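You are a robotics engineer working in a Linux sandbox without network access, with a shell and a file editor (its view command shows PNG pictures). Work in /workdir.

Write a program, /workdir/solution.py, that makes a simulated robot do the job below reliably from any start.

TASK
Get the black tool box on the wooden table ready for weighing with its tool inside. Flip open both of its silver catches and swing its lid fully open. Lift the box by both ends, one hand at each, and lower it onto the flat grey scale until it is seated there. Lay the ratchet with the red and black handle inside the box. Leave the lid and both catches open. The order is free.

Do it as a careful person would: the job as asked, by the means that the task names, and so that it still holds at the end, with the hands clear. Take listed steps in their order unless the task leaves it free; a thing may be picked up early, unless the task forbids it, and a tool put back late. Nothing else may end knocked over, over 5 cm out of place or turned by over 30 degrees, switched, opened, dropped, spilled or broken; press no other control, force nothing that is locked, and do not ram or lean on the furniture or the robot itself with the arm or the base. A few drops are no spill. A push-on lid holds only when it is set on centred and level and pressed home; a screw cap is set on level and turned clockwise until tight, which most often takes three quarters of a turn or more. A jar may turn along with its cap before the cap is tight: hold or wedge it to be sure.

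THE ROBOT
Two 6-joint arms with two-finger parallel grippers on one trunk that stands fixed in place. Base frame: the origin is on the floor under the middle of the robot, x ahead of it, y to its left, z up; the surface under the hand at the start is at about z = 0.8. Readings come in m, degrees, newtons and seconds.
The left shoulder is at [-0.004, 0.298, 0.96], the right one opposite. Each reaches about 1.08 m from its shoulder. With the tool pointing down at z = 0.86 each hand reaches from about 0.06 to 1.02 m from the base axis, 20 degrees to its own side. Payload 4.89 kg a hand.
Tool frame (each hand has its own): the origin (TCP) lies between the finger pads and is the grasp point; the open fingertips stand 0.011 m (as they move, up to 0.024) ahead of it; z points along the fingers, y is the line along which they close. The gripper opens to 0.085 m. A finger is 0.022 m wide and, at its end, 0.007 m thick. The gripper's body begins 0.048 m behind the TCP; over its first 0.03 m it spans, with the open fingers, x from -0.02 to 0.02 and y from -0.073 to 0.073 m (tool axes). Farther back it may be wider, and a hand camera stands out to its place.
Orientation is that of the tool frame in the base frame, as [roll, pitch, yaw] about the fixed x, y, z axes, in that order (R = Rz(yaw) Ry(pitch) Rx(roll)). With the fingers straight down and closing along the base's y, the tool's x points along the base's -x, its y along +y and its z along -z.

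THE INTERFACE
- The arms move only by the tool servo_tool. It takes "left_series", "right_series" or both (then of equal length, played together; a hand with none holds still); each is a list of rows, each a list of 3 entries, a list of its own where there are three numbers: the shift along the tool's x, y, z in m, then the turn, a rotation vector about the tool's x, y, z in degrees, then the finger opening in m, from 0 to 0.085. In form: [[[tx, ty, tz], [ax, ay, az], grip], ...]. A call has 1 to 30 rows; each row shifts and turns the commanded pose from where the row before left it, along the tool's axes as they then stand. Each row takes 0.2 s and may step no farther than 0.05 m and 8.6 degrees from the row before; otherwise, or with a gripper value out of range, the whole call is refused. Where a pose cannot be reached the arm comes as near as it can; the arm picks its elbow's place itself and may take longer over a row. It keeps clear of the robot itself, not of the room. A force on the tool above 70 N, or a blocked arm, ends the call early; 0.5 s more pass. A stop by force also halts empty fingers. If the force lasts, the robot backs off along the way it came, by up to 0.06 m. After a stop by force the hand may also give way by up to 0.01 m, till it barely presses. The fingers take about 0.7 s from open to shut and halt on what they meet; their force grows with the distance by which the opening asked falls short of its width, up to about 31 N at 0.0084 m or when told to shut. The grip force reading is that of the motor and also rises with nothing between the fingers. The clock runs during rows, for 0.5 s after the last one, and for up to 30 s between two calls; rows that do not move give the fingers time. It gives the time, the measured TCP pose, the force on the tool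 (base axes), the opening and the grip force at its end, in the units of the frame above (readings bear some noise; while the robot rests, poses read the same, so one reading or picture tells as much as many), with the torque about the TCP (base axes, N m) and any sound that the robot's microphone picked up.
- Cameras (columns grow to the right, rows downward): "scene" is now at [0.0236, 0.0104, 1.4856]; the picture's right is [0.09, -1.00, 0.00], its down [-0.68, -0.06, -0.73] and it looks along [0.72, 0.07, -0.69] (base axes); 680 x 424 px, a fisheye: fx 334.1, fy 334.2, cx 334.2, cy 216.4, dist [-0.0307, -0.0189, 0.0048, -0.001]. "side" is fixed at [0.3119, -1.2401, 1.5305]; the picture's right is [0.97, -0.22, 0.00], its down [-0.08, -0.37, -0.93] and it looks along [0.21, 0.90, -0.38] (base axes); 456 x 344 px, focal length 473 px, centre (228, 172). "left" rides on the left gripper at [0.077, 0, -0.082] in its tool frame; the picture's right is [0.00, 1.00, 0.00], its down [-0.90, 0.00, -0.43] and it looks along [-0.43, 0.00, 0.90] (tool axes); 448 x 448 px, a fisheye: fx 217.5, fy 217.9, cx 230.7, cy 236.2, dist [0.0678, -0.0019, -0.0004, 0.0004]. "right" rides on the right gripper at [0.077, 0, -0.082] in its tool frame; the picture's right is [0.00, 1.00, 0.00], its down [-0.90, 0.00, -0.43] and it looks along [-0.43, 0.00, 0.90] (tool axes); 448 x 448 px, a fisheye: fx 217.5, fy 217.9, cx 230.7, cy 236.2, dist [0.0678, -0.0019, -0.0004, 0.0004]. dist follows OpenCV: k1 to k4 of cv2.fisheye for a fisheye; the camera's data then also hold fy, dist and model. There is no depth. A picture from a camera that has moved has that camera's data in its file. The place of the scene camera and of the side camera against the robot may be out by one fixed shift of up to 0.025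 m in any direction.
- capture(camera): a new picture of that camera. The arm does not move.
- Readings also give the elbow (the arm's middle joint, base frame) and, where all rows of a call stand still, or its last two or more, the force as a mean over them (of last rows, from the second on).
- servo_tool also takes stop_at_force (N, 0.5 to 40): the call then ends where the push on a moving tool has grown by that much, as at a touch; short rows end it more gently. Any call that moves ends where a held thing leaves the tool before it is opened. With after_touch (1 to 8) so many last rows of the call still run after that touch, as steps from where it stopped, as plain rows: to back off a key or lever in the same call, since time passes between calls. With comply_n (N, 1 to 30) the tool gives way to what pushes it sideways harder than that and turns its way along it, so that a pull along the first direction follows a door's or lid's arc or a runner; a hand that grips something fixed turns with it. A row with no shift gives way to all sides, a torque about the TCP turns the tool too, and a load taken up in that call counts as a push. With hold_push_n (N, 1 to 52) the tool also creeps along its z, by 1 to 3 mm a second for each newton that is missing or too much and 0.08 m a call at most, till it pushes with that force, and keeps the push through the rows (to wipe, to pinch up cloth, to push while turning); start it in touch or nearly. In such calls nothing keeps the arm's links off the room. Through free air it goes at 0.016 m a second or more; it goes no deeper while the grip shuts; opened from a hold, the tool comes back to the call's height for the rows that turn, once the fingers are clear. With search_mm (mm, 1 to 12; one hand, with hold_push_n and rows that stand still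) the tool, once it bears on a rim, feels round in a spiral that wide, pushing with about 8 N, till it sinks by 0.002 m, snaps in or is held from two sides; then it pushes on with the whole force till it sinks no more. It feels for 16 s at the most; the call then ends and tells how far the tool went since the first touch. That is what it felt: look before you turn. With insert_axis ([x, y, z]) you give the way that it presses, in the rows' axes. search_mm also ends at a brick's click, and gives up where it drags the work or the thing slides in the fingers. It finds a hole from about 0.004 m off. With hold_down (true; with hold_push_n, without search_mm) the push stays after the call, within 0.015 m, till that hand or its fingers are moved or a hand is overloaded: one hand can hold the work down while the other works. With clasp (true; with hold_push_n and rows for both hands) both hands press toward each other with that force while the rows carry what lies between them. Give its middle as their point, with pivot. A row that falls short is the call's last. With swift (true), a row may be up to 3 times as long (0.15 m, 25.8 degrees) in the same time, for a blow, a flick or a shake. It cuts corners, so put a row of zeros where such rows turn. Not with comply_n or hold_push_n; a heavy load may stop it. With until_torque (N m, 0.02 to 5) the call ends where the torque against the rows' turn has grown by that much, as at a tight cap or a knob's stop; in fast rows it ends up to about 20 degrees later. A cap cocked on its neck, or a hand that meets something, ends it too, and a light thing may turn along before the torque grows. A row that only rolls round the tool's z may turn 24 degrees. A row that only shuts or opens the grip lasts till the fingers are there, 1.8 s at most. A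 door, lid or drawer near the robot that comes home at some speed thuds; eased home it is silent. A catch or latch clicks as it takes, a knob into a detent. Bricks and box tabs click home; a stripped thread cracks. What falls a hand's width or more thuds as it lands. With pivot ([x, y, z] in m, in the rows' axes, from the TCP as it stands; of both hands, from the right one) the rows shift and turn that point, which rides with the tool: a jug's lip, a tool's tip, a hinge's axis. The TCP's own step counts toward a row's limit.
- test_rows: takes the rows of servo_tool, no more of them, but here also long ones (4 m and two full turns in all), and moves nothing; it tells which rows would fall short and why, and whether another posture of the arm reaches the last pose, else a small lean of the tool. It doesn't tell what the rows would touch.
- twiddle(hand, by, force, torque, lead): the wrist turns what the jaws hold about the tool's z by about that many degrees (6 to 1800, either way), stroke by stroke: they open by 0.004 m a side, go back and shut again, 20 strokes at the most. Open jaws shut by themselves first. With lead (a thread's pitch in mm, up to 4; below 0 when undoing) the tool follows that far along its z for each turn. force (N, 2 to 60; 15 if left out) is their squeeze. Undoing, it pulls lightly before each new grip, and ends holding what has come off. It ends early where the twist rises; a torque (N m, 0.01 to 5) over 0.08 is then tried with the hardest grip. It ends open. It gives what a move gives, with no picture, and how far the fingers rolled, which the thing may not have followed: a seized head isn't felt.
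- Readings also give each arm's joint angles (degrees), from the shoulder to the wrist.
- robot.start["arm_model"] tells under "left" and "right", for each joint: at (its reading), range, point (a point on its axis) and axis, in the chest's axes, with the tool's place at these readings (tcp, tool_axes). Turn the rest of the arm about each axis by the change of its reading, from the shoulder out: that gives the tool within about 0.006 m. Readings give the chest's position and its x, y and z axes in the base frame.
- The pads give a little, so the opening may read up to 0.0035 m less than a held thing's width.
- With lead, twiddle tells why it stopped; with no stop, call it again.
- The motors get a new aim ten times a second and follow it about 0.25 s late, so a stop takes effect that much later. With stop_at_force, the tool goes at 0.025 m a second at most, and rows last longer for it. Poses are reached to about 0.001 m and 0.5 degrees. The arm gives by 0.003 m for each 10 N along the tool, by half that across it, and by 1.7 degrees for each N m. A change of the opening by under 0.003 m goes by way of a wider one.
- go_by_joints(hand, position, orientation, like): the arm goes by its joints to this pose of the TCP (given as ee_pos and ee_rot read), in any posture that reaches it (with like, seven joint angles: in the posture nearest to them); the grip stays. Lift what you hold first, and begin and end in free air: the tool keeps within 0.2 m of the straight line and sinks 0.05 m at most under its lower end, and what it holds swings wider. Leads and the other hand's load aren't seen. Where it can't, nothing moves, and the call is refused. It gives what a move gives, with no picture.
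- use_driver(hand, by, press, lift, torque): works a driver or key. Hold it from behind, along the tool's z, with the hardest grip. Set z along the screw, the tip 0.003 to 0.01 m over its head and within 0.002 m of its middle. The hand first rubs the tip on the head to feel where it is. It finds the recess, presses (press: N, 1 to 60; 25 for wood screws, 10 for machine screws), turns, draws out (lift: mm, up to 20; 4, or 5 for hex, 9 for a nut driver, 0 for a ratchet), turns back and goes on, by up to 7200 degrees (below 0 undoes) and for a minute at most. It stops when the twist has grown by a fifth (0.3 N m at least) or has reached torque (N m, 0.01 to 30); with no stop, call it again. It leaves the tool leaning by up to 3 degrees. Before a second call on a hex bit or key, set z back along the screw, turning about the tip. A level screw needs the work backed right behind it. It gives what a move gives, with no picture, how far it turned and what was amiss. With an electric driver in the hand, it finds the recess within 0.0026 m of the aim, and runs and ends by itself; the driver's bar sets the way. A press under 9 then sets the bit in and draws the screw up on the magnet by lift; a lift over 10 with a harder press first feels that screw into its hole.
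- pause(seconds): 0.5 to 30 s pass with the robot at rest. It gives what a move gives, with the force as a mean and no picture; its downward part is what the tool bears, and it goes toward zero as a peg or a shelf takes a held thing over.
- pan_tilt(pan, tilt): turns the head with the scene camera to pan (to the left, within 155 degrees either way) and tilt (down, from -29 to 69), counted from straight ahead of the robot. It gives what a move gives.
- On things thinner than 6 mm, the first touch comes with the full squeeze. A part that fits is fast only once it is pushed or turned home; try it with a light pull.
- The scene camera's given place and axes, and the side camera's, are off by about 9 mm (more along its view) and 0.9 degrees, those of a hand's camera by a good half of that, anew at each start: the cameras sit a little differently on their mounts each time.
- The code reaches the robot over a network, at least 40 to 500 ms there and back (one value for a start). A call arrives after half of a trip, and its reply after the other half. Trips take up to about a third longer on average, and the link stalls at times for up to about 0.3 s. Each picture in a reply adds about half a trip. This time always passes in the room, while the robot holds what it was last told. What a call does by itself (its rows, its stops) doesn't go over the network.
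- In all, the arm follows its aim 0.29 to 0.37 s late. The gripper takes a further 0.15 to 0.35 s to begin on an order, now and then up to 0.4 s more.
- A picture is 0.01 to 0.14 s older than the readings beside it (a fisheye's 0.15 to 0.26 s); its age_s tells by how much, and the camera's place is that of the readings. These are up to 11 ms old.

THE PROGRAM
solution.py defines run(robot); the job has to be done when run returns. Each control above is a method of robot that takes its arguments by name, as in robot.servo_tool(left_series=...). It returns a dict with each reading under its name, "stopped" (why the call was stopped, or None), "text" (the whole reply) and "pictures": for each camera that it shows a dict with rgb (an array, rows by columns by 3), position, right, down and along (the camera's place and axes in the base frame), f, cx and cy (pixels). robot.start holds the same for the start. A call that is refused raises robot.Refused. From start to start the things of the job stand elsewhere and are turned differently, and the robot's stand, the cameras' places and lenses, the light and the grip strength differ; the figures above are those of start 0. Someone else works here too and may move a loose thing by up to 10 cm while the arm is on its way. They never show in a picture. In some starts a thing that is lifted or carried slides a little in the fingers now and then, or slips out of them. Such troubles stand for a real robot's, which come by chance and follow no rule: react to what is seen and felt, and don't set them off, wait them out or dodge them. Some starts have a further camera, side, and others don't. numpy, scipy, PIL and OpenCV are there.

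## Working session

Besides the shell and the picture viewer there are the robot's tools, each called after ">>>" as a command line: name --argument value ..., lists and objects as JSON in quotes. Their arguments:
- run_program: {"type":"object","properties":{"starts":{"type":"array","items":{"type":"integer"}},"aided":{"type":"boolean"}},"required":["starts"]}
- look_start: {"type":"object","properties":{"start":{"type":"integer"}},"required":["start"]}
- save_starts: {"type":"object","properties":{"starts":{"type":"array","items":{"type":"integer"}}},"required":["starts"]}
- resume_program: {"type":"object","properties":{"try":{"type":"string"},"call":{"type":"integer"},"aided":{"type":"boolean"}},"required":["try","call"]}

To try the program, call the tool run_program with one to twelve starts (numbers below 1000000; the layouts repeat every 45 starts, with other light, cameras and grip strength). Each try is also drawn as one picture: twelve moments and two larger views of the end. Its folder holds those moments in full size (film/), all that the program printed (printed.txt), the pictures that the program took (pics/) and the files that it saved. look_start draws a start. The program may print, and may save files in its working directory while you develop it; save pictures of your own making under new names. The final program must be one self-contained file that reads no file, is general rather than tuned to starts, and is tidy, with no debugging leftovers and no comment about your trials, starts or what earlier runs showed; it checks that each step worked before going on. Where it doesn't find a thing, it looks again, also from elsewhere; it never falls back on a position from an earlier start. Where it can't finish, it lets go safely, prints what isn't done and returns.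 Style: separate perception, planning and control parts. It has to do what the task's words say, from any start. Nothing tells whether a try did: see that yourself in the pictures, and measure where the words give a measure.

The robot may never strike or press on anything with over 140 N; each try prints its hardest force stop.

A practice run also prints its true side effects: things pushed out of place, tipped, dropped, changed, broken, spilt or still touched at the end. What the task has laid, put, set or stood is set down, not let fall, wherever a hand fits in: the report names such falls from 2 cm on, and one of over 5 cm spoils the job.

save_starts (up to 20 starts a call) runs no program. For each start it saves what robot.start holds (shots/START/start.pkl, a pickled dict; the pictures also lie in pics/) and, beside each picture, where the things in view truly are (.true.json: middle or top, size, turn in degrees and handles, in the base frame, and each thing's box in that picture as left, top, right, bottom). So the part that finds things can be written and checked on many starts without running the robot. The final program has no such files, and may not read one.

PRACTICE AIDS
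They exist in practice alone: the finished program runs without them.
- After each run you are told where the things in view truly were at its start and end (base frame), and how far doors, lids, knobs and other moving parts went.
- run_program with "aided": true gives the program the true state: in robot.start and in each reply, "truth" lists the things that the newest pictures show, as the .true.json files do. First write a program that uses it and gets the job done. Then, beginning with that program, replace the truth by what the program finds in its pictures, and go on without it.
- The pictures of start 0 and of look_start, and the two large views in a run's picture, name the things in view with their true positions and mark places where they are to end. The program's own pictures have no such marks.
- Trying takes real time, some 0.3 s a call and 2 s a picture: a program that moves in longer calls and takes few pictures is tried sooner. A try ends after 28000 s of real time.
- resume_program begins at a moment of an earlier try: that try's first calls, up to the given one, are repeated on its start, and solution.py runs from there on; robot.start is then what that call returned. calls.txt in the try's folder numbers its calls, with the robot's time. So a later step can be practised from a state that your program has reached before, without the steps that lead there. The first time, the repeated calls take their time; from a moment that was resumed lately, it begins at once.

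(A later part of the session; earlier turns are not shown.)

```bash
cd /workdir; cat src/p2_planning.py | sed -n 420,600p; cat src/p3_control.py
```

```text
    def _stops(self):
        world = self.world
        grid = itertools.product(np.arange(0.36, 1.0, 0.06), np.arange(-0.9, 0.5, 0.06), np.arange(0, 360, 15))
        frames = flat_pose(*np.array(list(grid)).T)
        footprint = apply(frames, patch(np.add(BOX_HALF, 0.015), (7, 13)))
        frames = frames[world.bare(footprint).all(-1)]
        return frames[stays_off(frames, SCALE, world.scale, 0.025)]

    def _world_at(self, node, phase):
        world = replace(self.world, box=self.frames[node], on_scale=self.seated[node])
        if phase > 0:
            world = replace(world, lid=LID_OPEN, open_catches=frozenset((1, -1)))
        if phase > 1:
            inside = inverse(self.world.box) @ world.ratchet if world.ratchet_inside else pose(-RATCHET_GRIP * X)
            world = replace(world, ratchet_inside=True, ratchet=world.box @ inside)
        return world

    def _hold_costs(self, hand, ways, world, clear):
        """Half of the cost of each way to hold the box, at each of its poses."""
        planner, parts = self.planner, world.box_blocks()
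        tools = self.frames[:, None] @ ways.tools[:, 1]
        costs = ways.costs / 2 + strain(planner.reach_ease(hand, tools)) + clear[:, None]
        spheres = hand_spheres(ways.opening)
        centres = apply(ways.tools[:, 1], spheres[:, :3])
        costs[:, np.any([(part.distance(centres) < spheres[:, 3] + spheres[:, 4]).any(-1) for part in parts], 0)] = np.inf
        nodes, picks = np.nonzero(np.isfinite(costs))
        for some in np.array_split(np.arange(len(nodes)), len(nodes) // 2000 + 1):
            room = Room(HEAD + world.fence_blocks(), [LID.placed(swung(world.lid))], self.frames[nodes[some]])
            costs[nodes[some], picks[some]] += strain(planner.ease(hand, tools[nodes[some], picks[some]], ways.opening, room))
        return costs.astype(np.float32), tools

    def _carry_costs(self, world):
        count = len(self.frames)
        clear = np.where(self.planner.box_is_clear(world, self.frames), 0.0, np.inf)
        clear[0] = 0.0
        best = np.full((count, count), np.inf, np.float32)
        for pair, base in holds_for(world, by_ends=False):
            tables = [self._hold_costs(hand, ways, world, clear) for hand, ways in zip(HANDS, pair)]
            nodes = np.flatnonzero(np.isfinite(tables[0][0].min(1) + tables[1][0].min(1)))
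            bulk = [self.planner.arms[hand].spheres(tools[nodes, costs[nodes].argmin(1)], ways.opening)
                    for hand, ways, (costs, tools) in zip(HANDS, pair, tables)]
            nodes = nodes[gap_between(*bulk) > np.where(self.seated[nodes] | (nodes == 0), -0.05, 0.03)]
            total = np.full((len(nodes), len(nodes)), base, np.float32)
            for costs, _ in tables:
                least = np.full_like(total, np.inf)
                for column in costs[nodes].T:
                    if np.isfinite(column).any():
                        np.minimum(least, column[:, None] + column, out=least)
                total += least
            total[:, self.seated[nodes]] += np.inf if base > 5 else 0
            best[np.ix_(nodes, nodes)] = np.minimum(best[np.ix_(nodes, nodes)], total)
        yaws, places = yaw_of(self.frames), self.frames[:, :2, 3]
        best += (wrapped(yaws[:, None] - yaws) / 120) ** 2 + np.linalg.norm(places[:, None] - places, axis=-1)
        return best + self.seat_costs

    def _reach_costs(self, ways, steps, stride=1):
        tools = self.frames[:, None, None] @ ways.tools[::stride][:, steps]
        return np.min([(ways.costs[::stride] + strain(self.planner.reach_ease(hand, tools).min(-1))).min(1)
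                       for hand in HANDS], 0)

    def _opening_costs(self):
        if self.phase > 0:
            return np.zeros(len(self.frames))
        costs = np.min([self._reach_costs(ways, [2, -3], 7) for ways, _ in self.planner.lid_ways[::2]], 0)
        for side in {1, -1} - self.world.open_catches:
            costs += self._reach_costs(self.planner.catch_ways[side], [-2])
        costs[0] = 0.0
        return costs

    def _laying_costs(self):
        return np.where(self.seated, 0.3, 0.0)

    def _cheapest_path(self):
        to_go, moves = [None] * 3, [None] * 3
        for phase in (2, 1, 0)[:3 - self.phase]:
            costs = np.where(self.seated, 0.0, np.inf) if phase == 2 else self.advances[phase] + to_go[phase + 1]
            moves[phase] = np.full(len(costs), -1)
            for _ in range(3):
                through = self.carries[phase] + costs
                better = through.min(1) < costs
                moves[phase] = np.where(better, through.argmin(1), moves[phase])
                costs = np.minimum(costs, through.min(1))
            to_go[phase] = costs
        path, node, phase = [], 0, self.phase
        while np.isfinite(to_go[self.phase][0]) and not (phase == 2 and moves[2][node] < 0):
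            path.append((phase, node, moves[phase][node]))
            node, phase = (node, phase + 1) if moves[phase][node] < 0 else (moves[phase][node], phase)
        return to_go[self.phase][0], path

    def _similar(self, node):
        offsets = inverse(self.frames[node]) @ self.frames
        return np.flatnonzero((np.linalg.norm(offsets[:, :2, 3], axis=1) < 0.07) & (np.abs(yaw_of(offsets)) < 16))

    def _check(self, phase, node, goal):
        """Plans one step in full and corrects its cost; tells whether the hopeful one held."""
        planner, world = self.planner, self._world_at(node, phase)
        if goal >= 0:
            costs, entry, similar = self.carries[phase], (node, goal), np.ix_(self._similar(node), self._similar(goal))
            cost = planner.carry(world, self.frames[goal]).cost + self.seat_costs[goal]
        else:
            costs, entry, similar = self.advances[phase], node, self._similar(node)
            cost = planner.ratchet(world).cost if phase else planner.opening_cost(world)
        rise = max(cost - costs[entry], 0.0)
        costs[similar] += min(rise, 1.0) / 2
        costs[entry] += rise - min(rise, 1.0) / 2
        return rise < 0.3

    def _step(self, phase, goal):
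        if goal < 0:
            return Step("ratchet" if phase else "open")
        if self.seated[goal]:
            return Step("carry", inverse(self.world.scale) @ self.frames[goal], True)
        return Step("carry", self.frames[goal])

    def search(self):
        """The cost and the steps of the best plan that holds up; no steps if there is none."""
        for _ in range(300):
            cost, path = self._cheapest_path()
            for entry in reversed(path):
                if entry not in self.checked:
                    self.checked.add(entry)
                    if not self._check(*entry):
                        break
            else:
                return cost, [self._step(phase, goal) for phase, _, goal in path]
        return np.inf, []


def plan_steps(planner, world):
    """The steps that finish the job; stops on the table are tried where the direct way is poor."""
    plans = [Strategy(planner, world, with_stops=False).search()]
    if plans[0][0] > 5:
        plans.append(Strategy(planner, world, with_stops=True).search())
    return min(plans, key=lambda plan: plan[0])[1]


def balance_of(world):
    """x of the centre of mass of the open box and what lies in it."""
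    if not world.ratchet_inside:
        return OPEN_BALANCE
    ratchet = apply(inverse(world.box) @ world.ratchet, RATCHET_GRIP * X)
    return OPEN_BALANCE + RATCHET_SHARE * (ratchet[0] - OPEN_BALANCE)


# =============================================================================
# Control
# =============================================================================

class Hands:
    """Moves the arms along given poses and reads what they feel."""

    def __init__(self, robot, arms):
        self.robot, self.arms, self.reading = robot, arms, robot.start
        self.aims = {hand: self.tool(hand) for hand in HANDS}
        self.openings = {hand: min(self.width(hand), FULL_OPENING) for hand in HANDS}
        self.unloaded = {hand: np.zeros(6) for hand in HANDS}

    def tool(self, hand):
        return tool_of(self.reading, hand)

    def width(self, hand):
        return self.reading[hand + "_width"]

    def wrench(self, hand):
        """Force and torque on the tool, counted from the last taring."""
        force = self.reading.get(hand + "_mean force", self.reading[hand + "_contact_force"])
        return np.concatenate([force, self.reading[hand + "_wrist_torque"]]) - self.unloaded[hand]

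    def load(self, hand):
        return -self.wrench(hand)[2]

    def spheres(self, hand):
        return self.arms[hand].spheres(self.tool(hand), min(self.width(hand), FULL_OPENING))

    def bulk(self):
        """Centres and radii of spheres that fill both arms."""
        return [np.concatenate(column) for column in zip(*(self.spheres(hand)[:2] for hand in HANDS))]

    def _row(self, hand, start, end):
        step = inverse(start) @ end
        turn = Rotation.from_matrix(step[:3, :3]).as_rotvec(degrees=True)
        return [step[:3, 3].tolist(), turn.tolist(), float(self.openings[hand])]

    def move(self, paths, step=ROW_LENGTH, turn=ROW_TURN, rest=0, touch=None):
        """Plays the hands' waypoints together; gives why the move stopped short, if it did.

        With touch (N), the move ends where the tool meets that much force.
        """
        paths = {hand: [self.aims[hand], *path] for hand, path in paths.items()}
        poses = {hand: path[:1] for hand, path in paths.items()}
        for legs in zip(*(itertools.pairwise(path) for path in paths.values())):
            count = max(steps_between(*leg, step, turn) for leg in legs)
            for hand, leg in zip(paths, legs):
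                poses[hand].extend(between(*leg, np.arange(1, count + 1) / count))
        poses = {hand: own + own[-1:] * rest for hand, own in poses.items()}
        rows = {hand: [self._row(hand, *leg) for leg in itertools.pairwise(own)] for hand, own in poses.items()}
        options = {} if touch is None else {"stop_at_force": touch}
        total = len(next(iter(rows.values())))
        for chunk in np.array_split(np.arange(total), -(-total // 30)):
            series = {hand + "_series": own[chunk[0]:chunk[-1] + 1] for hand, own in rows.items()}
            self.reading = self.robot.servo_tool(**series, **options)
            if self.reading["stopped"]:
                self.aims.update({hand: self.tool(hand) for hand in paths})
                return self.reading["stopped"]
            self.aims.update({hand: own[chunk[-1] + 1] for hand, own in poses.items()})
        return None

    def go(self, paths, **how):
        """A move that is to run to its end."""
        stopped = self.move(paths, **how)
        if stopped:
            raise Setback(f"a move was stopped: {stopped}")

    def approach(self, paths):
        """A slow move close to things, which is to touch nothing."""
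        self.go(paths, step=0.02, rest=3, touch=7)
        self.tare(*paths)

    def grip(self, opening, *hands):
        self.openings.update(dict.fromkeys(hands, opening))
        self.move({hand: [] for hand in hands}, rest=1)

    def tare(self, *hands):
        """For hands at rest in free air: takes their poses and forces as the new zero."""
        for hand in hands:
            self.unloaded[hand] = self.unloaded[hand] + self.wrench(hand)
            self.aims[hand] = self.tool(hand)

    def turn_head(self, target):
        pan = np.degrees(np.arctan2(target[1], target[0]))
        tilt = np.degrees(np.arctan2(1.49 - target[2], np.hypot(*target[:2])))
        self.reading = self.robot.pan_tilt(pan=float(pan), tilt=float(np.clip(tilt, 20, 62)))


class Skills:
    """The contact moves of one hand. Each starts and ends hovering, and raises Setback if it fails."""

    def __init__(self, hands):
        self.hands = hands

    def flip_catch(self, hand, tools):
        hands = self.hands
        hover, start, *arc, pressed, above = tools
        hands.approach({hand: [hover, start]})
        hands.go({hand: [start, *arc]}, step=0.005, touch=7)
        met = hands.move({hand: [pressed, shifted(pressed, -0.014 * Z)]}, step=0.002, touch=3.5)
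        short = hands.tool(hand)[2, 3] - pressed[2, 3]
        hands.go({hand: [shifted(hands.aims[hand], above[:3, 3] - pressed[:3, 3])]}, step=0.025)
        if not met or abs(short) > 0.011:
            raise Setback("the catch's stop was not felt")

    def open_lid(self, hand, tools):
        hands = self.hands
        hover, before, hold, *arc, after, above = tools
        hands.approach({hand: [hover, before, hold]})
        hands.go({hand: [hold]})
        hands.grip(0.0, hand)
        if not 0.005 < hands.width(hand) < 0.016:
            raise Setback("the lid's bar is not between the fingers")
        hands.go({hand: between(hold, arc[0], [0.4])}, step=0.004, rest=4)
        if hands.load(hand) > 8.5:
            hands.go({hand: [hold]}, step=0.004)
            raise Stuck("the lid does not lift")
        hands.go({hand: arc}, step=0.015, turn=4.0, rest=2)
        held = hands.width(hand) > 0.005
        hands.grip(BAR_OPENING, hand)
        hands.go({hand: [after, above]}, step=0.01, rest=2)
        if not held:
            raise Setback("the lid's bar left the fingers")

    def pick(self, hand, hold):
        hands = self.hands
        hands.approach({hand: [hold]})
        hands.grip(0.0, hand)
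        hands.go({hand: [shifted(hold, 0.015 * Z)]}, step=0.005, rest=4)
        if not self.holds_ratchet(hand):
            raise Setback("the ratchet was not taken up")
        hands.go({hand: [shifted(hold, 0.05 * Z)]}, step=0.012)

    def holds_ratchet(self, hand):
        return 0.004 < self.hands.width(hand) < 0.03 and self.hands.load(hand) > 1.0

    def lay(self, hand, tools):
        hands = self.hands
        hover, down, above = tools
        hands.go({hand: [hover]}, step=0.02)
        for _ in range(3):
            hands.move({hand: [shifted(down, 0.006 * Z), shifted(down, -0.008 * Z)]}, step=0.005, touch=4)
            if hands.tool(hand)[2, 3] < down[2, 3] + 0.008:
                break
        else:
            raise Setback("the ratchet met something above the box's floor")
        hands.grip(0.032, hand)
        hands.go({hand: [shifted(hands.aims[hand], 0.04 * Z), above]}, step=0.02, rest=3)


class Porter:
    """Holds the box with both hands: pinching its end walls, or clasping it while it is shut."""

    CLASP_FORCE = 36.0

    def __init__(self, hands, box, holds, pinch):
        self.hands, self.box, self.holds, self.pinch = hands, box, holds, pinch
        self.aims = {hand: tools[1] for hand, tools in holds.items()}
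        self.inward = {hand: -outward_of(aim) for hand, aim in self.aims.items()}

    def _goals(self):
        return {hand: [self.box @ aim] for hand, aim in self.aims.items()}

    def _pushes(self):
        return {hand: -self.hands.wrench(hand)[:3] @ self.box[:3, :3] @ self.inward[hand] for hand in HANDS}

    def _advance(self, distances):
        self.aims = {hand: shifted(aim, distances[hand] * self.inward[hand]) for hand, aim in self.aims.items()}

    def _correct_clasp(self):
        self._advance({hand: np.clip((self.CLASP_FORCE - push) / 3000, -0.002, 0.005)
                       for hand, push in self._pushes().items()})

    def take(self):
        hands = self.hands
        hands.approach({hand: self.box @ tools for hand, tools in self.holds.items()})
        if self.pinch:
            hands.go(self._goals())
            hands.grip(0.0, *HANDS)
            if not all(0.002 < hands.width(hand) < 0.022 for hand in HANDS):
                raise Setback("an end wall is not between the fingers")
            return
        self._advance(dict.fromkeys(HANDS, CLASP_GAP + 0.002))
        for _ in range(8):
            hands.go(self._goals(), step=0.004, rest=4)
            if min(self._pushes().values()) > self.CLASP_FORCE - 5:
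                return
            self._correct_clasp()
        raise Setback("the box gives no hold to the clasp")

    def shift(self, box, step=0.012):
        """Moves the box to this pose; tells whether both hands still bear it."""
        start, self.box = self.box, box
        way = between(start, box, np.linspace(0, 1, steps_between(start, box, 1.0, 4.0) + 1)[1:])
        stopped = self.hands.move({hand: way @ aim for hand, aim in self.aims.items()}, step=step, turn=4.0, rest=4)
        if not self.pinch:
            self._correct_clasp()
        loads = [self.hands.load(hand) for hand in HANDS]
        borne = min(loads) > 0.2 * BOX_WEIGHT and sum(loads) > 0.82 * BOX_WEIGHT
        return self.sliding or (not stopped and borne)

    sliding = False

    def lower(self):
        """Lowers each hand till its end of the box bears on something; gives the ends' heights."""
        hands = self.hands
        for _ in range(25):
            drops = {hand: np.clip((hands.load(hand) - 0.5) / 3000, 0, 0.004) for hand in HANDS}
            if max(drops.values()) < 0.0005:
                break
            hands.move({hand: [shifted(hands.aims[hand], -drop * Z)] for hand, drop in drops.items()}, rest=3)
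        return np.array([hands.tool(hand)[2, 3] - aim[2, 3] for hand, aim in self.aims.items()])

    def leave(self):
        hands = self.hands
        if self.pinch:
            hands.grip(WALL_OPENING, *HANDS)
        boxes = {hand: hands.aims[hand] @ inverse(self.aims[hand]) for hand in HANDS}
        hands.move({hand: [boxes[hand] @ self.holds[hand][1]] for hand in HANDS}, step=0.005)
        hands.go({hand: [boxes[hand] @ self.holds[hand][0]] for hand in HANDS}, step=0.02, rest=3)


def outward_of(hold):
    """The normal of the face that a hold in the box frame lies at."""
    axis = np.argmax(np.abs(hold[:2, 3]) / BOX_HALF)
    return np.sign(hold[axis, 3]) * np.eye(3)[axis]
```

```bash
cd /workdir; cat src/p4_job.py; cat dev.py; cat exp_slide.py
```

```text
# =============================================================================
# The job
# =============================================================================

class Job:
    """Looks, plans and works step by step, and starts afresh after each setback."""

    SETBACKS = 12

    def __init__(self, robot):
        arms = {hand: Arm(hand, robot.start) for hand in HANDS}
        self.world = World()
        self.hands = Hands(robot, arms)
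        self.skills = Skills(self.hands)
        self.eyes = Eyes(robot, self.world)
        self.planner = Planner(arms)
        self.first_pictures = robot.start["pictures"]
        self.knows_front = False
        self.has_laid = False

    # ---- moving through free air

    def travel(self, hand, goal, opening, load=None):
        hands, world = self.hands, self.world
        room = Room(self.planner.surroundings(world, () if load is None else ["ratchet"]),
                    other_arm=hands.spheres(self.planner.other(hand)), load=load,
                    floor=TABLE_Z + (0.18 if load is None else 0.02))
        path = self.planner.travel(hand, hands.aims[hand], goal, max(opening, hands.openings[hand]), room)
        if path is None:
            raise Setback(f"the {hand} arm has no free way")
        if load is not None:
            return hands.go({hand: path[1:]}, step=0.025, turn=5.0, rest=4)
        hands.openings[hand] = opening
        hands.go({hand: path[1:]}, rest=4)
        hands.tare(hand)

    def park(self, *hands):
        away = [hand for hand in hands if apart(self.hands.tool(hand), self.planner.parks[hand])[0] > 0.02]
        self.bring({hand: self.planner.parks[hand] for hand in away}, FULL_OPENING)

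    def bring(self, goals, opening):
        """Takes the hands to their goals one after the other, in whichever order is free."""
        waiting = list(goals)
        if len(waiting) == 2:
            try:
                self.travel(waiting[0], goals[waiting[0]], opening)
                waiting.pop(0)
            except Setback:
                waiting.reverse()
        for hand in waiting:
            self.travel(hand, goals[hand], opening)

    def reach(self, choice, frame, opening):
        """Parks the other hand and brings the chosen one to where its way begins."""
        if choice.hand is None:
            raise Setback("the next step is out of reach")
        self.park(self.planner.other(choice.hand))
        self.travel(choice.hand, frame @ choice.tools[0], opening)

    # ---- looking

    def views(self, *cameras):
        return self.eyes.views(cameras, self.hands.bulk())

    def turn_head(self, target):
        self.hands.turn_head(target)
        self.eyes.head_turned()

    def views_of(self, target, hand, count=1):
        """Views of a place from the hand, each from another side."""
        views, poses = [], []
        self.park(self.planner.other(hand))
        for _ in range(count):
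            tool = self.planner.lookout(self.world, hand, target, poses)
            if tool is None:
                break
            self.travel(hand, tool, FULL_OPENING)
            poses.append(tool)
            views += self.views(hand)
        return views

    def find_table_and_box(self):
        views = self.eyes.views(CAMERAS, self.hands.bulk(), self.first_pictures) if self.first_pictures else []
        self.first_pictures = None
        for heading in (0, -45, 45, None):
            if views and (self.world.table is not None or self.eyes.search_table(views)) and self.eyes.search_box(views):
                return
            if heading is not None:
                self.park(*HANDS)
                self.turn_head(apply(flat_pose(0.0, 0.0, heading), 0.8 * X))
                views = self.views(*CAMERAS)
        raise Setback("the tool box is not to be seen")

    def study_box(self):
        """Close views that calibrate the hands' cameras and show which side is the front."""
        views = []
        for hand in HANDS:
            fresh = self.views_of(apply(self.world.box, BOX_TOP * Z), hand, 2)
            if fresh and not self.eyes.follow_box(fresh):
                raise Setback("the tool box is not where it was")
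            views += fresh
        self.knows_front = self.eyes.tell_front(views)
        if not self.knows_front:
            raise Setback("the box's front cannot be told from its back")
        return views

    def survey(self):
        """Finds all things anew."""
        world, eyes = self.world, self.eyes
        if world.box is None:
            self.find_table_and_box()
        close = [] if self.knows_front else self.study_box()
        self.park(*HANDS)
        self.turn_head(world.box[:3, 3] * (0.8, 0.8, 1))
        views = self.views(*CAMERAS)
        if not (eyes.search_box(views) if not close else eyes.follow_box(views)):
            self.find_table_and_box()
        views += close
        spots = [world.box[:3, 3], *apply(world.table, patch((0.3, 0.22), (2, 2)))]
        while not (eyes.search_scale(views) and eyes.search_ratchet(views)):
            if not spots:
                raise Setback("the scale or the ratchet is not to be seen")
            spot = spots.pop(0)
            views += self.views_of(spot, HANDS[int(spot[1] < 0)])
        eyes.chart_bare_wood(views)
        world.on_scale = world.on_scale and self.is_seated()

    def is_seated(self):
        return np.linalg.norm((self.world.box - self.world.scale)[:2, 3]) < 0.036

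    def glance(self, *cameras):
        """Refines the box's pose; it has to be about where the step was planned for."""
        before, views = self.world.box, self.views(*cameras)
        if not self.eyes.follow_box(views) or self.has_moved(before, self.world.box):
            raise Setback("the tool box has been moved")
        return views

    @staticmethod
    def has_moved(before, after):
        distance, turn = apart(before, after)
        return distance > 0.015 or turn > 6

    # ---- the steps

    def open_box(self):
        world = self.world
        for side in sorted({1, -1} - world.open_catches):
            choice = self.planner.catch(world, side)
            self.reach(choice, world.box, 0.0)
            self.glance(choice.hand)
            self.skills.flip_catch(choice.hand, world.box @ choice.tools)
            world.open_catches |= {side}
        choice = self.planner.lid(world)
        self.reach(choice, world.box, BAR_OPENING)
        self.glance(choice.hand)
        self.eyes.box_touched()
        self.skills.open_lid(choice.hand, world.box @ choice.tools)
        world.lid = LID_OPEN
        self.glance(choice.hand, "scene")

    def aim_at_ratchet(self, hand):
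        before, views = self.world.ratchet, self.views(hand)
        if not self.eyes.search_ratchet(views, before):
            raise Setback("the ratchet is not where it was")
        return not self.has_moved(before, self.world.ratchet)

    def put_ratchet_in(self):
        world, hands = self.world, self.hands
        for _ in range(3):
            choice = self.planner.ratchet(world)
            self.reach(choice, world.ratchet, RATCHET_OPENING)
            hand, hold = choice.hand, choice.tools[1]
            if self.aim_at_ratchet(hand):
                hands.go({hand: [shifted(world.ratchet @ hold, 0.05 * Z)]}, step=0.02, rest=3, touch=7)
                if self.aim_at_ratchet(hand):
                    break
                hands.go({hand: [shifted(hands.aims[hand], 0.1 * Z)]})
        else:
            raise Setback("the ratchet does not stay in its place")
        self.skills.pick(hand, world.ratchet @ hold)
        laying = self.planner.lay(world, hand, hold)
        self.travel(hand, world.box @ laying.tools[0], 0.0, ratchet_spheres(hold))
        if not self.skills.holds_ratchet(hand):
            raise Setback("the ratchet has left the fingers")
        self.glance(hand, "scene")
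        self.skills.lay(hand, world.box @ laying.tools)
        world.ratchet, world.ratchet_inside, self.has_laid = world.box @ laying.goal, True, True
        if not (self.eyes.search_ratchet(self.views(hand), world.ratchet) and world.ratchet_inside):
            raise Setback("the ratchet is not to be seen in the box")

    def scale_has_moved(self, views, box):
        before = self.world.scale
        return not self.eyes.search_scale(views, box) or self.has_moved(before, self.world.scale)

    def carry(self, step):
        world, pinch = self.world, bool(self.world.lid)

        def goal():
            return world.scale @ step.goal if step.onto_scale else step.goal

        plan = self.planner.carry(world, goal())
        if plan.holds is None:
            raise Setback("the carry is out of reach")
        self.bring({hand: world.box @ plan.holds[hand][0] for hand in HANDS}, WALL_OPENING if pinch else FULL_OPENING)
        if self.scale_has_moved(self.glance(*CAMERAS), world.box):
            raise Setback("the scale has been moved")
        self.eyes.box_touched()
        porter = Porter(self.hands, world.box, plan.holds, pinch)
        porter.take()
        trouble = self.bear(porter, route(world.box, goal()), step.onto_scale)
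        heights = porter.lower() - TABLE_Z
        over_scale = not stays_off(porter.box, SCALE, world.scale, 0.0)
        self.eyes.box_carried(raised(porter.box, TABLE_Z + over_scale * SCALE_TOP))
        porter.leave()
        world.on_scale = step.onto_scale and not trouble and heights.min() > 0.3 * SCALE_TOP
        if trouble or world.on_scale != step.onto_scale:
            raise Setback(trouble or "the box has not come to rest on the scale")
        self.glance(*CAMERAS)

    def bear(self, porter, way, watch_scale):
        """Takes the held box along its way to just above the goal; gives what went wrong, if anything."""
        stations = [shifted(way[0], 0.02 * Z), *way[1:-1], shifted(way[-1], 0.012 * Z)]
        for index, station in enumerate(stations):
            level = 1 < index < len(stations) - 1
            if not porter.shift(station, 0.012 if level else 0.005) and index < len(stations) - 1:
                return "the box is not borne by both hands"
            if watch_scale and level and self.scale_has_moved(self.views("scene"), station):
                for earlier in stations[index - 1:0:-1]:
                    porter.shift(earlier)
                return "the scale has been moved"
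        return None

    # ---- the whole

    def let_go(self):
        """Opens the fingers a little and draws both hands up out of the way."""
        hands = self.hands
        for hand in HANDS:
            if self.skills.holds_ratchet(hand) and hands.load(hand) < 4:
                hands.move({hand: [raised(hands.aims[hand], TABLE_Z + 0.02)]}, step=0.005, touch=4)
            if 0.002 < hands.width(hand) < BAR_OPENING - 0.002:
                hands.grip(BAR_OPENING + 0.005, hand)
        for hand in HANDS:
            if hands.tool(hand)[2, 3] < TABLE_Z + HOVER:
                hands.move({hand: [raised(hands.aims[hand], TABLE_Z + HOVER + 0.022)]}, step=0.02, rest=2, touch=12)

    def undone(self):
        world = self.world
        parts = {"both catches open": len(world.open_catches) == 2, "the lid open": world.lid > 0,
                 "the ratchet in the box": world.ratchet_inside, "the box on the scale": world.on_scale}
        return [part for part, done in parts.items() if not done]

    def work(self):
        """Does what is left to do; tells whether there was a way to do it."""
        if self.world.ratchet_inside and not self.has_laid and self.planner.ratchet(self.world).hand:
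            self.put_ratchet_in()
        steps = plan_steps(self.planner, self.world)
        for step in steps:
            if step.kind == "open":
                self.open_box()
            elif step.kind == "ratchet":
                self.put_ratchet_in()
            else:
                self.carry(step)
        return bool(steps)

    def run(self):
        for _ in range(self.SETBACKS):
            try:
                self.survey()
                if not self.undone():
                    print("The open box stands on the scale with the ratchet in it.")
                    return
                if not self.work():
                    print("No safe way to go on was found within the arms' reach.")
                    break
            except Setback as setback:
                print(f"Setback: {setback}.")
                if isinstance(setback, Stuck):
                    self.world.open_catches = frozenset()
                self.let_go()
        print("Not done: " + ", ".join(self.undone() or ["the last check"]) + ".")


def run(robot):
    Job(robot).run()


# ---- development trace (not part of the final program)
import time as _time
np.set_printoptions(precision=3, suppress=True, linewidth=220)
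_T = {}
_LOG = open("trace.txt", "w")
def _say(*a):
    print(*a, file=_LOG, flush=True)
class _Spy:
    def __init__(s, robot):
        s.r = robot; s.start = robot.start; s.Refused = robot.Refused; s.n = 0; s.note(robot.start); s.clock = 0
    def note(s, r):
        for t in r.get("truth", []) or []: _T[t["name"]] = t
    def __getattr__(s, name):
        def call(**k):
            r = getattr(s.r, name)(**k); s.n += 1; s.note(r); s.clock = r.get("clock", s.clock)
            if name == "servo_tool":
                known = ('mean force', 'clock', '_ee_', 'contact_force', 'wrist_torque', '_width', 'gripper_force', 'joint angles', '_elbow', 'joints allow', 'chest', 'head pan', 'stops so far')
                extra = [l[:110] for l in r['text'].split('\n') if l and not any(q in l for q in known)]
                hs = [h for h in HANDS if h + "_series" in k]
                _say('  #%d t%.0f n%d' % (s.n, r['clock'], len(k[hs[0] + '_series'])), *["%s %s F%s M%s w%.4f" % (h[0], np.array(r[h + '_ee_pos']), np.array(r.get(h + '_mean force', r[h + '_contact_force'])).round(1), np.array(r[h + '_wrist_torque']), r[h + '_width']) for h in hs], extra or '')
                for l in extra:
                    if 'leant' in l or 'thud' in l or 'blocked' in l: print('!! #%d' % s.n, l)
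            elif name == "capture": _say('  #%d pic %s' % (s.n, k['camera']))
            return r
        return call
def _err(frame, name):
    if frame is None: return 'None'
    t = _T.get(name)
    own = '(%.4f %.4f %.1f)' % (*frame[:2, 3], yaw_of(frame))
    if not t or 'yaw' not in t: return own
    return own + ' err(%.1f %.1f %.1f)' % (*(1000 * (frame[:2, 3] - t['centre'][:2])), wrapped(yaw_of(frame) - t['yaw']))
def _wrap(cls, name, show=None):
    f = getattr(cls, name)
    def g(self, *a, **k):
        if show is None: _say('%s.%s' % (cls.__name__, name), *[x for x in a if isinstance(x, str)])
        r = f(self, *a, **k)
        if show is not None: _say('%s.%s ->' % (cls.__name__, name), show(self, r, a))
        return r
    setattr(cls, name, g)
for _n in ('flip_catch', 'open_lid', 'pick', 'lay'): _wrap(Skills, _n)
for _n in ('take', 'leave'): _wrap(Porter, _n)
_wrap(Porter, 'lower', lambda s, r, a: str(r - TABLE_Z))
for _n in ('survey', 'open_box', 'put_ratchet_in', 'carry', 'let_go'): _wrap(Job, _n)
for _n in ('search_box', 'follow_box', 'tell_front'): _wrap(Eyes, _n, lambda s, r, a: '%s lid %.0f %s sp%.1f' % (r, s.world.lid, _err(s.world.box, 'tool box'), 1000 * s.tracker.box_spread()))
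_wrap(Eyes, 'search_scale', lambda s, r, a: '%s %s' % (r, _err(s.world.scale, 'parts scale')))
_wrap(Eyes, 'search_ratchet', lambda s, r, a: '%s in=%s %s' % (r, s.world.ratchet_inside, _err(s.world.ratchet, 'ratchet')))
_wrap(Tracker, 'update', lambda s, r, a: '%d %.2f' % r)
_hc = handle_evidence
def handle_evidence(*a):
    r = _hc(*a); _say('   handle %.2f' % r); return r
import pickle as _pickle
_VIEWS = open('views.pkl', 'wb'); _ev = Eyes.views
def _views(self, cameras, bulk, pictures=None):
    woods = dict(self.woods); out = _ev(self, cameras, bulk, pictures)
    _pickle.dump(dict(n=self.robot.n, cams=[(v.camera, v.stated) for v in out], bulk=bulk, woods=woods, state=self.tracker.state, cov=self.tracker.covariance, world={k: v for k, v in vars(self.world).items() if k != 'bare'}, truth=dict(_T)), _VIEWS); _VIEWS.flush()
    return out
Eyes.views = _views
_ps = plan_steps
def plan_steps(planner, world):
    t = _time.time(); steps = _ps(planner, world)
    txt = 'plan: ' + ' '.join(s.kind if s.goal is None else 'carry%s(%.2f,%.2f,%.0f)' % ('S' * int(s.onto_scale), *s.goal[:2, 3], yaw_of(s.goal)) for s in steps) + ' %.0fs' % (_time.time() - t)
    print(txt); _say(txt); return steps
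_init = Setback.__init__
def _noted(self, *a): _say('SETBACK', *a); _init(self, *a)
Setback.__init__ = _noted
def run(robot):
    spy = _Spy(robot); job = Job(spy)
    try: job.run()
    finally: print('calls', spy.n, 'clock', spy.clock); _say('mounts', job.eyes.tracker.state[6:] * np.tile([1000] * 3 + [1] * 3, 3))

# ---- experiment: does a slide on the table ahead of a proper carry count as a side effect?
_ps2 = plan_steps; _S = {'done': False}
_route = route; _bear = Job.bear
def _slide_bear(self, porter, way, watch):
    if _S.get('now'):
        _S['now'] = False; porter.sliding = True
        for st in filled([way[0], way[-1]], 0.05, 15.0)[1:]: porter.shift(st, 0.008)
        return None
    return _bear(self, porter, way, watch)
Job.bear = _slide_bear
def plan_steps(planner, world):
    if not _S['done']:
        _S['done'] = True
        for (x, y), move in (((0.68, 0.17), (0.0, -0.08, 0)), ((0.73, -0.07), (0.02, 0.05, -45)), ((0.76, 0.13), (-0.03, -0.0, -13))):
            if np.hypot(world.box[0, 3] - x, world.box[1, 3] - y) < 0.02:
                goal = flat_pose(world.box[0, 3] + move[0], world.box[1, 3] + move[1], yaw_of(world.box) + move[2])
                _S['now'] = True; print('SLIDE', move); return [Step('carry', goal)]
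    return _ps2(planner, world)
```

```bash
cd /workdir; cat src/p1_perception.py | head -330
```

```text
# =============================================================================
# Perception
# =============================================================================

CAMERAS = ("scene", "left", "right")
WOOD, GREY, DARK, RED, YELLOW, BRIGHTNESS = range(6)
USUAL_WOOD = (0.2, 0.3, 5.0)


def ramp(value, low, high):
    """0 at low and 1 at high, which may lie either way round."""
    return np.clip((value - low) / (high - low), 0.0, 1.0)


def colour_features(rgb):
    """Redness, yellowness and brightness, all as logarithms."""
    red, green, blue = np.moveaxis(np.log(np.asarray(rgb, np.float32) + 8), -1, 0)
    return red - green, green - blue, (red + green + blue) / 3


class View:
    """One fisheye picture, with the robot masked out and its colours classed."""

    def __init__(self, camera, picture, bulk, usual_wood=USUAL_WOOD):
        axes = np.column_stack([picture["right"], picture["down"], picture["along"]])
        self.camera = camera
        self.stated = pose(picture["position"], Rotation.from_matrix(axes).as_matrix())
        self.eye = self.stated
        self.focal = np.array([picture["f"], picture.get("fy", picture["f"])])
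        self.centre = np.array([picture["cx"], picture["cy"]])
        self.distortion = np.asarray(picture["dist"], float)
        self.rgb = np.asarray(picture["rgb"], np.float32)
        self.open = self._open_pixels(*bulk)
        features = colour_features(cv2.GaussianBlur(self.rgb, (0, 0), 0.7))
        self.wood = self._wood_colour(features, usual_wood)
        self.classes = self._classes(features)

    def _bent(self, angle):
        return angle * (1 + angle ** 2 * np.polyval(self.distortion[::-1], angle ** 2))

    def pixels(self, points, eye=None):
        local = apply(inverse(self.eye if eye is None else eye), points)
        across = np.hypot(local[..., 0], local[..., 1]) + 1e-12
        angle = np.arctan2(across, local[..., 2])
        radius = np.where(angle < 1.4, self._bent(angle), 10.0)
        return self.centre + self.focal * local[..., :2] * (radius / across)[..., None]

    def rays(self, pixels):
        flat = (pixels - self.centre) / self.focal
        radius = np.linalg.norm(flat, axis=-1, keepdims=True) + 1e-12
        angles = np.linspace(0.0, 1.4, 200)
        angle = np.interp(radius, self._bent(angles), angles)
        return np.concatenate([np.sin(angle) * flat / radius, np.cos(angle)], -1) @ self.eye[:3, :3].T

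    def _coarse_rays(self):
        rows, columns = self.rgb.shape[:2]
        return self.rays(np.stack(np.meshgrid(np.arange(1.5, columns, 4), np.arange(1.5, rows, 4)), -1))

    def _open_pixels(self, centres, radii):
        """1 where the picture shows the room, 0 on the robot and outside the lens."""
        ways = centres - self.eye[:3, 3]
        distances = np.linalg.norm(ways, axis=1)
        apart_enough = distances > radii + 0.025
        cones = np.arcsin((radii[apart_enough] + 0.009) / distances[apart_enough]) + 0.02
        covered = (self._coarse_rays() @ unit(ways[apart_enough]).T > np.cos(cones)).any(-1)
        if self.camera in HANDS:
            covered[int(self.centre[1] + 0.6 * self.focal[1]) // 4:] = True
        covered = cv2.resize(covered.astype(np.uint8), self.rgb.shape[1::-1], interpolation=cv2.INTER_NEAREST)
        unlit = (cv2.blur(self.rgb, (5, 5)).max(-1) < 4).astype(np.uint8)
        regions = cv2.connectedComponents(unlit)[1]
        corners = regions[[0, 0, -1, -1], [0, -1, 0, -1]]
        outside = cv2.dilate(np.isin(regions, corners[corners > 0]).astype(np.uint8), np.ones((15, 15)))
        return ((covered | outside) == 0).astype(np.float32)

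    def _wood_colour(self, features, usual):
        """The most common of the colours that may be the table's."""
        redness, yellowness, brightness = features
        likely = ((self.open > 0) & (np.abs(redness - 0.21) < 0.2)
                  & (np.abs(yellowness - 0.32) < 0.2) & (brightness > 4.2))
        samples = np.stack([redness[likely], yellowness[likely], brightness[likely]], -1)
        counts, *bins = np.histogram2d(samples[:, 0], samples[:, 1], 20, [(0.01, 0.41), (0.12, 0.52)])
        peak = np.unravel_index(cv2.blur(counts, (3, 3)).argmax(), counts.shape)
        near = np.abs(samples[:, :2] - [bins[0][peak[0]], bins[1][peak[1]]] - 0.01).max(1) < 0.06
        return np.median(samples[near], 0) if near.sum() > 4000 else usual

    def _classes(self, features):
        redness, yellowness, brightness = (own - base for own, base in zip(features, self.wood))
        warmth = redness + yellowness
        lit = ramp(brightness, -0.95, -0.65)
        neutral = ramp(warmth, -0.14, -0.26) * ramp(warmth, -0.72, -0.6)
        red = ramp(redness, 0.2, 0.45) * ramp(yellowness, 0.15, 0.0)
        wood = ramp(warmth, -0.26, -0.14) * ramp(redness, 0.25, 0.15) * ramp(yellowness, 0.35, 0.2)
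        return np.stack([wood * lit, neutral * lit, (1 - lit) * (1 - red) * ramp(yellowness, 0.6, 0.3),
                         red, ramp(yellowness, 0.4, 0.8), brightness], -1).astype(np.float32)

    @staticmethod
    def sample(image, pixels):
        """Values of an image between its pixels; 0 outside it."""
        flat = pixels.reshape(-1, 2).astype(np.float32)
        padded = np.pad(flat, ((0, -len(flat) % 1024 + 1024), (0, 0))).reshape(-1, 1024, 2)
        values = cv2.remap(image, padded, None, cv2.INTER_LINEAR)
        return values.reshape(-1, *image.shape[2:])[:len(flat)].reshape(pixels.shape[:-1] + image.shape[2:])

    def sees(self, points, blocks=()):
        seen = self.sample(self.open, self.pixels(points)) > 0.99
        for block in blocks:
            seen &= ~block.hides(self.eye[:3, 3], points)
        return seen

    def classes_at(self, points):
        return self.sample(self.classes, self.pixels(points))


class Chart:
    """The colour classes of some views, drawn onto a square of one level plane."""

    def __init__(self, views, middle, z, reach, cell, blocks=()):
        ticks = np.arange(-reach, reach + cell / 2, cell)
        self.corner, self.cell, self.size = np.asarray(middle[:2]) - reach, cell, len(ticks)
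        self.points = lattice(middle[0] + ticks, middle[1] + ticks, z)
        total, weights = 0.0, 1e-9
        for view in views:
            distance = np.linalg.norm(self.points - view.eye[:3, 3], axis=1)
            weight = view.sees(self.points, blocks) * (view.focal[0] / distance) ** 2
            total, weights = total + weight[:, None] * view.classes_at(self.points), weights + weight
        self.classes = (total / weights[:, None]).astype(np.float32)
        self.seen = weights > 1e-6

    def cells(self, points):
        index = np.clip(np.rint((points[..., :2] - self.corner) / self.cell).astype(int), 0, self.size - 1)
        return index[..., 1] * self.size + index[..., 0]

    def filtered(self, values, operation, width):
        """One value a cell, put through a morphological filter with a disc of this width."""
        disc = cv2.getStructuringElement(cv2.MORPH_ELLIPSE, (int(width / self.cell) | 1,) * 2)
        return cv2.morphologyEx(values.reshape(self.size, -1).astype(np.float32), operation, disc).ravel()

    def mean(self, values, frames, points):
        """The mean of one value a cell under points that ride with each frame."""
        return values[self.cells(apply(frames, points))].mean(-1)


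def best_fits(rate, places, yaws, step, count=1):
    """The best rated (rating, x, y, yaw) on a grid, each refined and apart from the others."""
    grid = np.array([(x, y, yaw) for x, y in places[:, :2] for yaw in yaws], float)
    ratings = np.concatenate([rate(flat_pose(*part.T)) for part in np.array_split(grid, len(grid) // 4000 + 1)])
    steps = np.array([step, step, yaws[1] - yaws[0]])
    around = np.array(list(itertools.product((0, -0.5, 0.5, -1, 1), repeat=3)))
    found = []
    for _ in range(count):
        best = grid[ratings.argmax()]
        ratings[(np.abs(grid - best) < 2.5 * steps).all(1)] = -np.inf
        for shrink in (1, 0.5, 0.25, 0.12):
            trials = best + around * steps * shrink
            rated = rate(flat_pose(*trials.T))
            best = trials[rated > rated.max() - 1e-4].mean(0)
        found.append((rated.max(), *best))
    return sorted(found, reverse=True)


def find_table(views):
    """The rectangle that holds the most wood, turned so that the fence is at its +y."""
    chart = Chart(views, (0.7, 0.0), TABLE_Z, 1.8, 0.015)
    wood = chart.classes[:, WOOD] - 0.3 * chart.seen
    inside, outside = patch(np.subtract(TABLE_HALF, 0.02), (14, 10)), border(np.add(TABLE_HALF, 0.04), (14, 10))
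    places = lattice(np.arange(0.3, 1.3, 0.05), np.arange(-1.2, 1.21, 0.05))
    rating, x, y, yaw = best_fits(lambda at: chart.mean(wood, at, inside) - 0.5 * chart.mean(wood, at, outside),
                                  places, np.arange(0, 180, 10), 0.05)[0]
    if rating < 0.15:
        return None
    frames = flat_pose(x, y, [yaw, yaw + 180])
    beyond = patch((TABLE_HALF[0], 0.05), (14, 3)) + (TABLE_HALF[1] + 0.1) * Y
    return frames[chart.mean(chart.classes[:, YELLOW], frames, beyond).argmax()]


def on_table(table, points, inset=0.0):
    return (np.abs(apply(inverse(table), points)[..., :2]) < np.subtract(TABLE_HALF, inset)).all(-1)


def table_places(table, inset, step):
    return apply(table, lattice(*[np.arange(inset - half, half - inset, step) for half in TABLE_HALF]))


def box_guesses(views, table, height):
    """Poses at which a block of the box's size would hide the most of the table."""
    layers = []
    for z in (0.0, height / 2, height):
        chart = Chart(views[:1], table[:3, 3], TABLE_Z + z, 0.8, 0.01)
        evidence = 0.0
        for view in views:
            eye, classes = view.eye[:3, 3], view.classes_at(chart.points)
            behind = eye + (chart.points - eye) * (eye[2] - TABLE_Z) / (eye[2] - TABLE_Z - z)
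            boxlike = (classes[:, DARK] + (z == height) * classes[:, GREY]) * on_table(table, behind)
            evidence = evidence + view.sees(chart.points) * (boxlike - 2 * classes[:, [WOOD, YELLOW]].sum(1))
        layers.append(evidence)
    evidence, inside = np.mean(layers, 0), patch(np.subtract(BOX_HALF, 0.005), (7, 13))
    fits = best_fits(lambda at: chart.mean(evidence, at, inside),
                     table_places(table, 0.09, 0.025), np.arange(0, 180, 10), 0.025, count=3)
    return [flat_pose(*fit[1:]) for fit in fits]


def handle_evidence(views, box):
    """Above 0 where the lid's bar shows as a thin line at the front, below 0 where it is missing."""
    points = apply(box, LID_BAR + np.linspace(-0.03, 0.03, 13)[:, None] * Y)
    contrasts = []
    for view in views:
        seen = view.sees(points, [SHUT_BOX.placed(box)])
        if seen.mean() > 0.6:
            across = unit(np.cross(box[:3, 1], points[6] - view.eye[:3, 3]))
            strip = points[seen, None] + np.linspace(-0.016, 0.016, 33)[:, None] * across
            profile = np.log(np.median(view.sample(view.rgb, view.pixels(strip)), 0) + 20)
            rises = (profile[7:-7] - profile[:-14]) * (profile[7:-7] - profile[14:])
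            contrasts.append(np.sqrt(max(rises.sum(1).max(), 0.0)))
    return np.mean(contrasts) - 0.45 if contrasts else 0.0


def facing_like(frame, other):
    """The frame, or the frame turned half round, whichever heads more like the other."""
    return frame if frame[:3, 0] @ other[:3, 0] > 0 else frame @ pose(turn=about(Z, 180))


def find_scale(views, table, hiding, near=None):
    """The grey rectangle, turned so that its dark button lies where it belongs.

    Given an earlier pose, the scale is taken to have stayed there as far as it is hidden.
    """
    middle, reach, cell = (table[:3, 3], 0.85, 0.005) if near is None else (near[:3, 3], 0.3, 0.003)
    chart = Chart(views, middle, TABLE_Z + 0.8 * SCALE_TOP, reach, cell, hiding)
    grey = chart.classes[:, GREY] * on_table(table, chart.points) - chart.classes[:, WOOD]
    credit = 0.0 if near is None else 0.6 * ~chart.seen
    within, without = grey + credit, grey - credit
    inside, rim = patch(np.subtract(SCALE_HALF, 0.015), (6, 8)), border(np.subtract(SCALE_HALF, 0.004), (9, 11))
    outside = border(np.add(SCALE_HALF, 0.006), (9, 11))

    def rate(at):
        rating = (2 * chart.mean(within, at, inside) + chart.mean(within, at, rim) - chart.mean(without, at, outside)) / 4
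        if near is None:
            return rating
        return rating - 0.8 * np.linalg.norm(at[:, :3, 3] - middle, axis=1) - 0.1 * np.abs(at[:, :3, 0] @ near[:3, 1])

    places = table_places(table, 0.06, 0.02)
    places = places[np.abs(places - middle)[:, :2].max(1) < reach - 0.14]
    rating, x, y, yaw = best_fits(rate, places, np.arange(0, 180, 10), 0.02)[0]
    if near is not None:
        return facing_like(flat_pose(x, y, yaw), near) if rating > 0.35 else None
    if rating < 0.6:
        return None
    frames = flat_pose(x, y, [yaw, yaw + 180])
    spot = TARE + patch((0.012, 0.012), (7, 7))
    brightness = chart.classes[chart.cells(apply(frames, spot)), BRIGHTNESS]
    return frames[(np.median(brightness, 1) - np.sort(brightness, 1)[:, :4].mean(1)).argmax()]


def find_ratchet(views, middle, reach, floor, allowed, blocks):
    """The red cap and collar with black between them and a thin metal shaft beyond.

    Gives a rating and the pose. allowed tells for points whether the ratchet may lie there.
    """
    chart = Chart(views, middle, floor + 0.013, reach, 0.002 if reach < 0.4 else 0.003, blocks)
    red, wood, brightness = chart.classes[:, [RED, WOOD, BRIGHTNESS]].T
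    red = red * allowed(chart.points)
    gleam = chart.filtered(chart.filtered(brightness, cv2.MORPH_TOPHAT, 0.026) * chart.seen, cv2.MORPH_DILATE, 0.008)
    metal = np.maximum(ramp(gleam, 0.25, 0.7), chart.filtered(wood, cv2.MORPH_BLACKHAT, 0.04)) * chart.seen
    cap, collar = patch((0.006, 0.012), (4, 7)) - 0.090 * X, patch((0.011, 0.010), (6, 6)) - 0.004 * X
    grip, shaft = (patch((0.027, 0.005), (8, 3)) + x * X for x in (-0.05, 0.042))

    def rate(at):
        ends = np.sqrt(chart.mean(red, at, cap) * chart.mean(red, at, collar))
        return ends * (1 + 0.5 * chart.mean(metal - red, at, shaft)) - 0.4 * chart.mean(red + wood, at, grip)

    reddest = np.argsort(-red)[:600]
    places = np.unique(np.round(chart.points[reddest[red[reddest] > 0.3]] / 0.009), axis=0) * 0.009
    if not len(places):
        return 0.0, None
    rating, x, y, yaw = best_fits(rate, places, np.arange(0, 360, 6), 0.009, count=2)[0]
    return rating, flat_pose(x, y, yaw, floor)


def edge_samples(block, eye, spacing, creases):
    """Points on a block's outline as seen from the eye, and on the edges of its top.

    Gives the points, the edges' directions, ways into the face that is seen
    and whether each point lies on the outline.
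    """
    local = apply(inverse(block.frame), eye)
    rows = []
    for along, (first, second) in enumerate(((2, 1), (2, 0), (0, 1))):
        for signs in itertools.product((1, -1), repeat=2):
            facing = [sign * local[axis] > block.half[axis] for sign, axis in zip(signs, (first, second))]
            outline = facing[0] != facing[1]
            if not (outline or creases and all(facing) and first == 2):
                continue
            normals = [sign * np.eye(3)[axis] for sign, axis in zip(signs, (first, second))]
            inward = -normals[0] - normals[1] if outline else -normals[1]
            length = block.half[along] - spacing / 2
            for place in np.linspace(-length, length, int(2 * length / spacing) + 1 if length > 0 else 0):
                rows.append([*((normals[0] + normals[1]) * block.half + place * np.eye(3)[along]),
                             *np.eye(3)[along], *inward, outline])
    rows, turn = np.reshape(rows, (-1, 10)), block.frame[:3, :3].T
    return apply(block.frame, rows[:, :3]), rows[:, 3:6] @ turn, rows[:, 6:9] @ turn, rows[:, 9] > 0


@dataclass
class Edges:
    """Where one view shows the edges of one thing."""
    view: View
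    thing: str
    points: np.ndarray          # in the thing's frame
    normals: np.ndarray         # in the picture
    pixels: np.ndarray
    spread: np.ndarray          # px
    sought: int                 # how many points could have shown an edge


def find_edges(view, thing, frame, parts, hiding, reach):
    """Looks across each expected edge, up to reach (m) away, for the real one."""
    eye = apply(inverse(frame), view.eye[:3, 3])
    found = [edge_samples(part, eye, 0.04 if thing == "table" else 0.015, part is SHUT_BOX) for part in parts]
    points, along, inward, outline = (np.concatenate(column) for column in zip(*found))
    keep = view.sees(apply(frame, points), hiding)
    if thing == "table":
        keep &= points[:, 2] > -0.001
    points, along, inward, outline = points[keep], along[keep], inward[keep], outline[keep]
    middle, ahead, within = (view.pixels(apply(frame, points + 0.002 * way)) for way in (0, along, inward))
    tangents = unit(ahead - middle)
    normals = tangents[:, ::-1] * (1, -1)
    normals *= -np.sign(((within - middle) * normals).sum(1, keepdims=True))
    zoom = view.focal[0] / np.linalg.norm(points - eye, axis=1)
```

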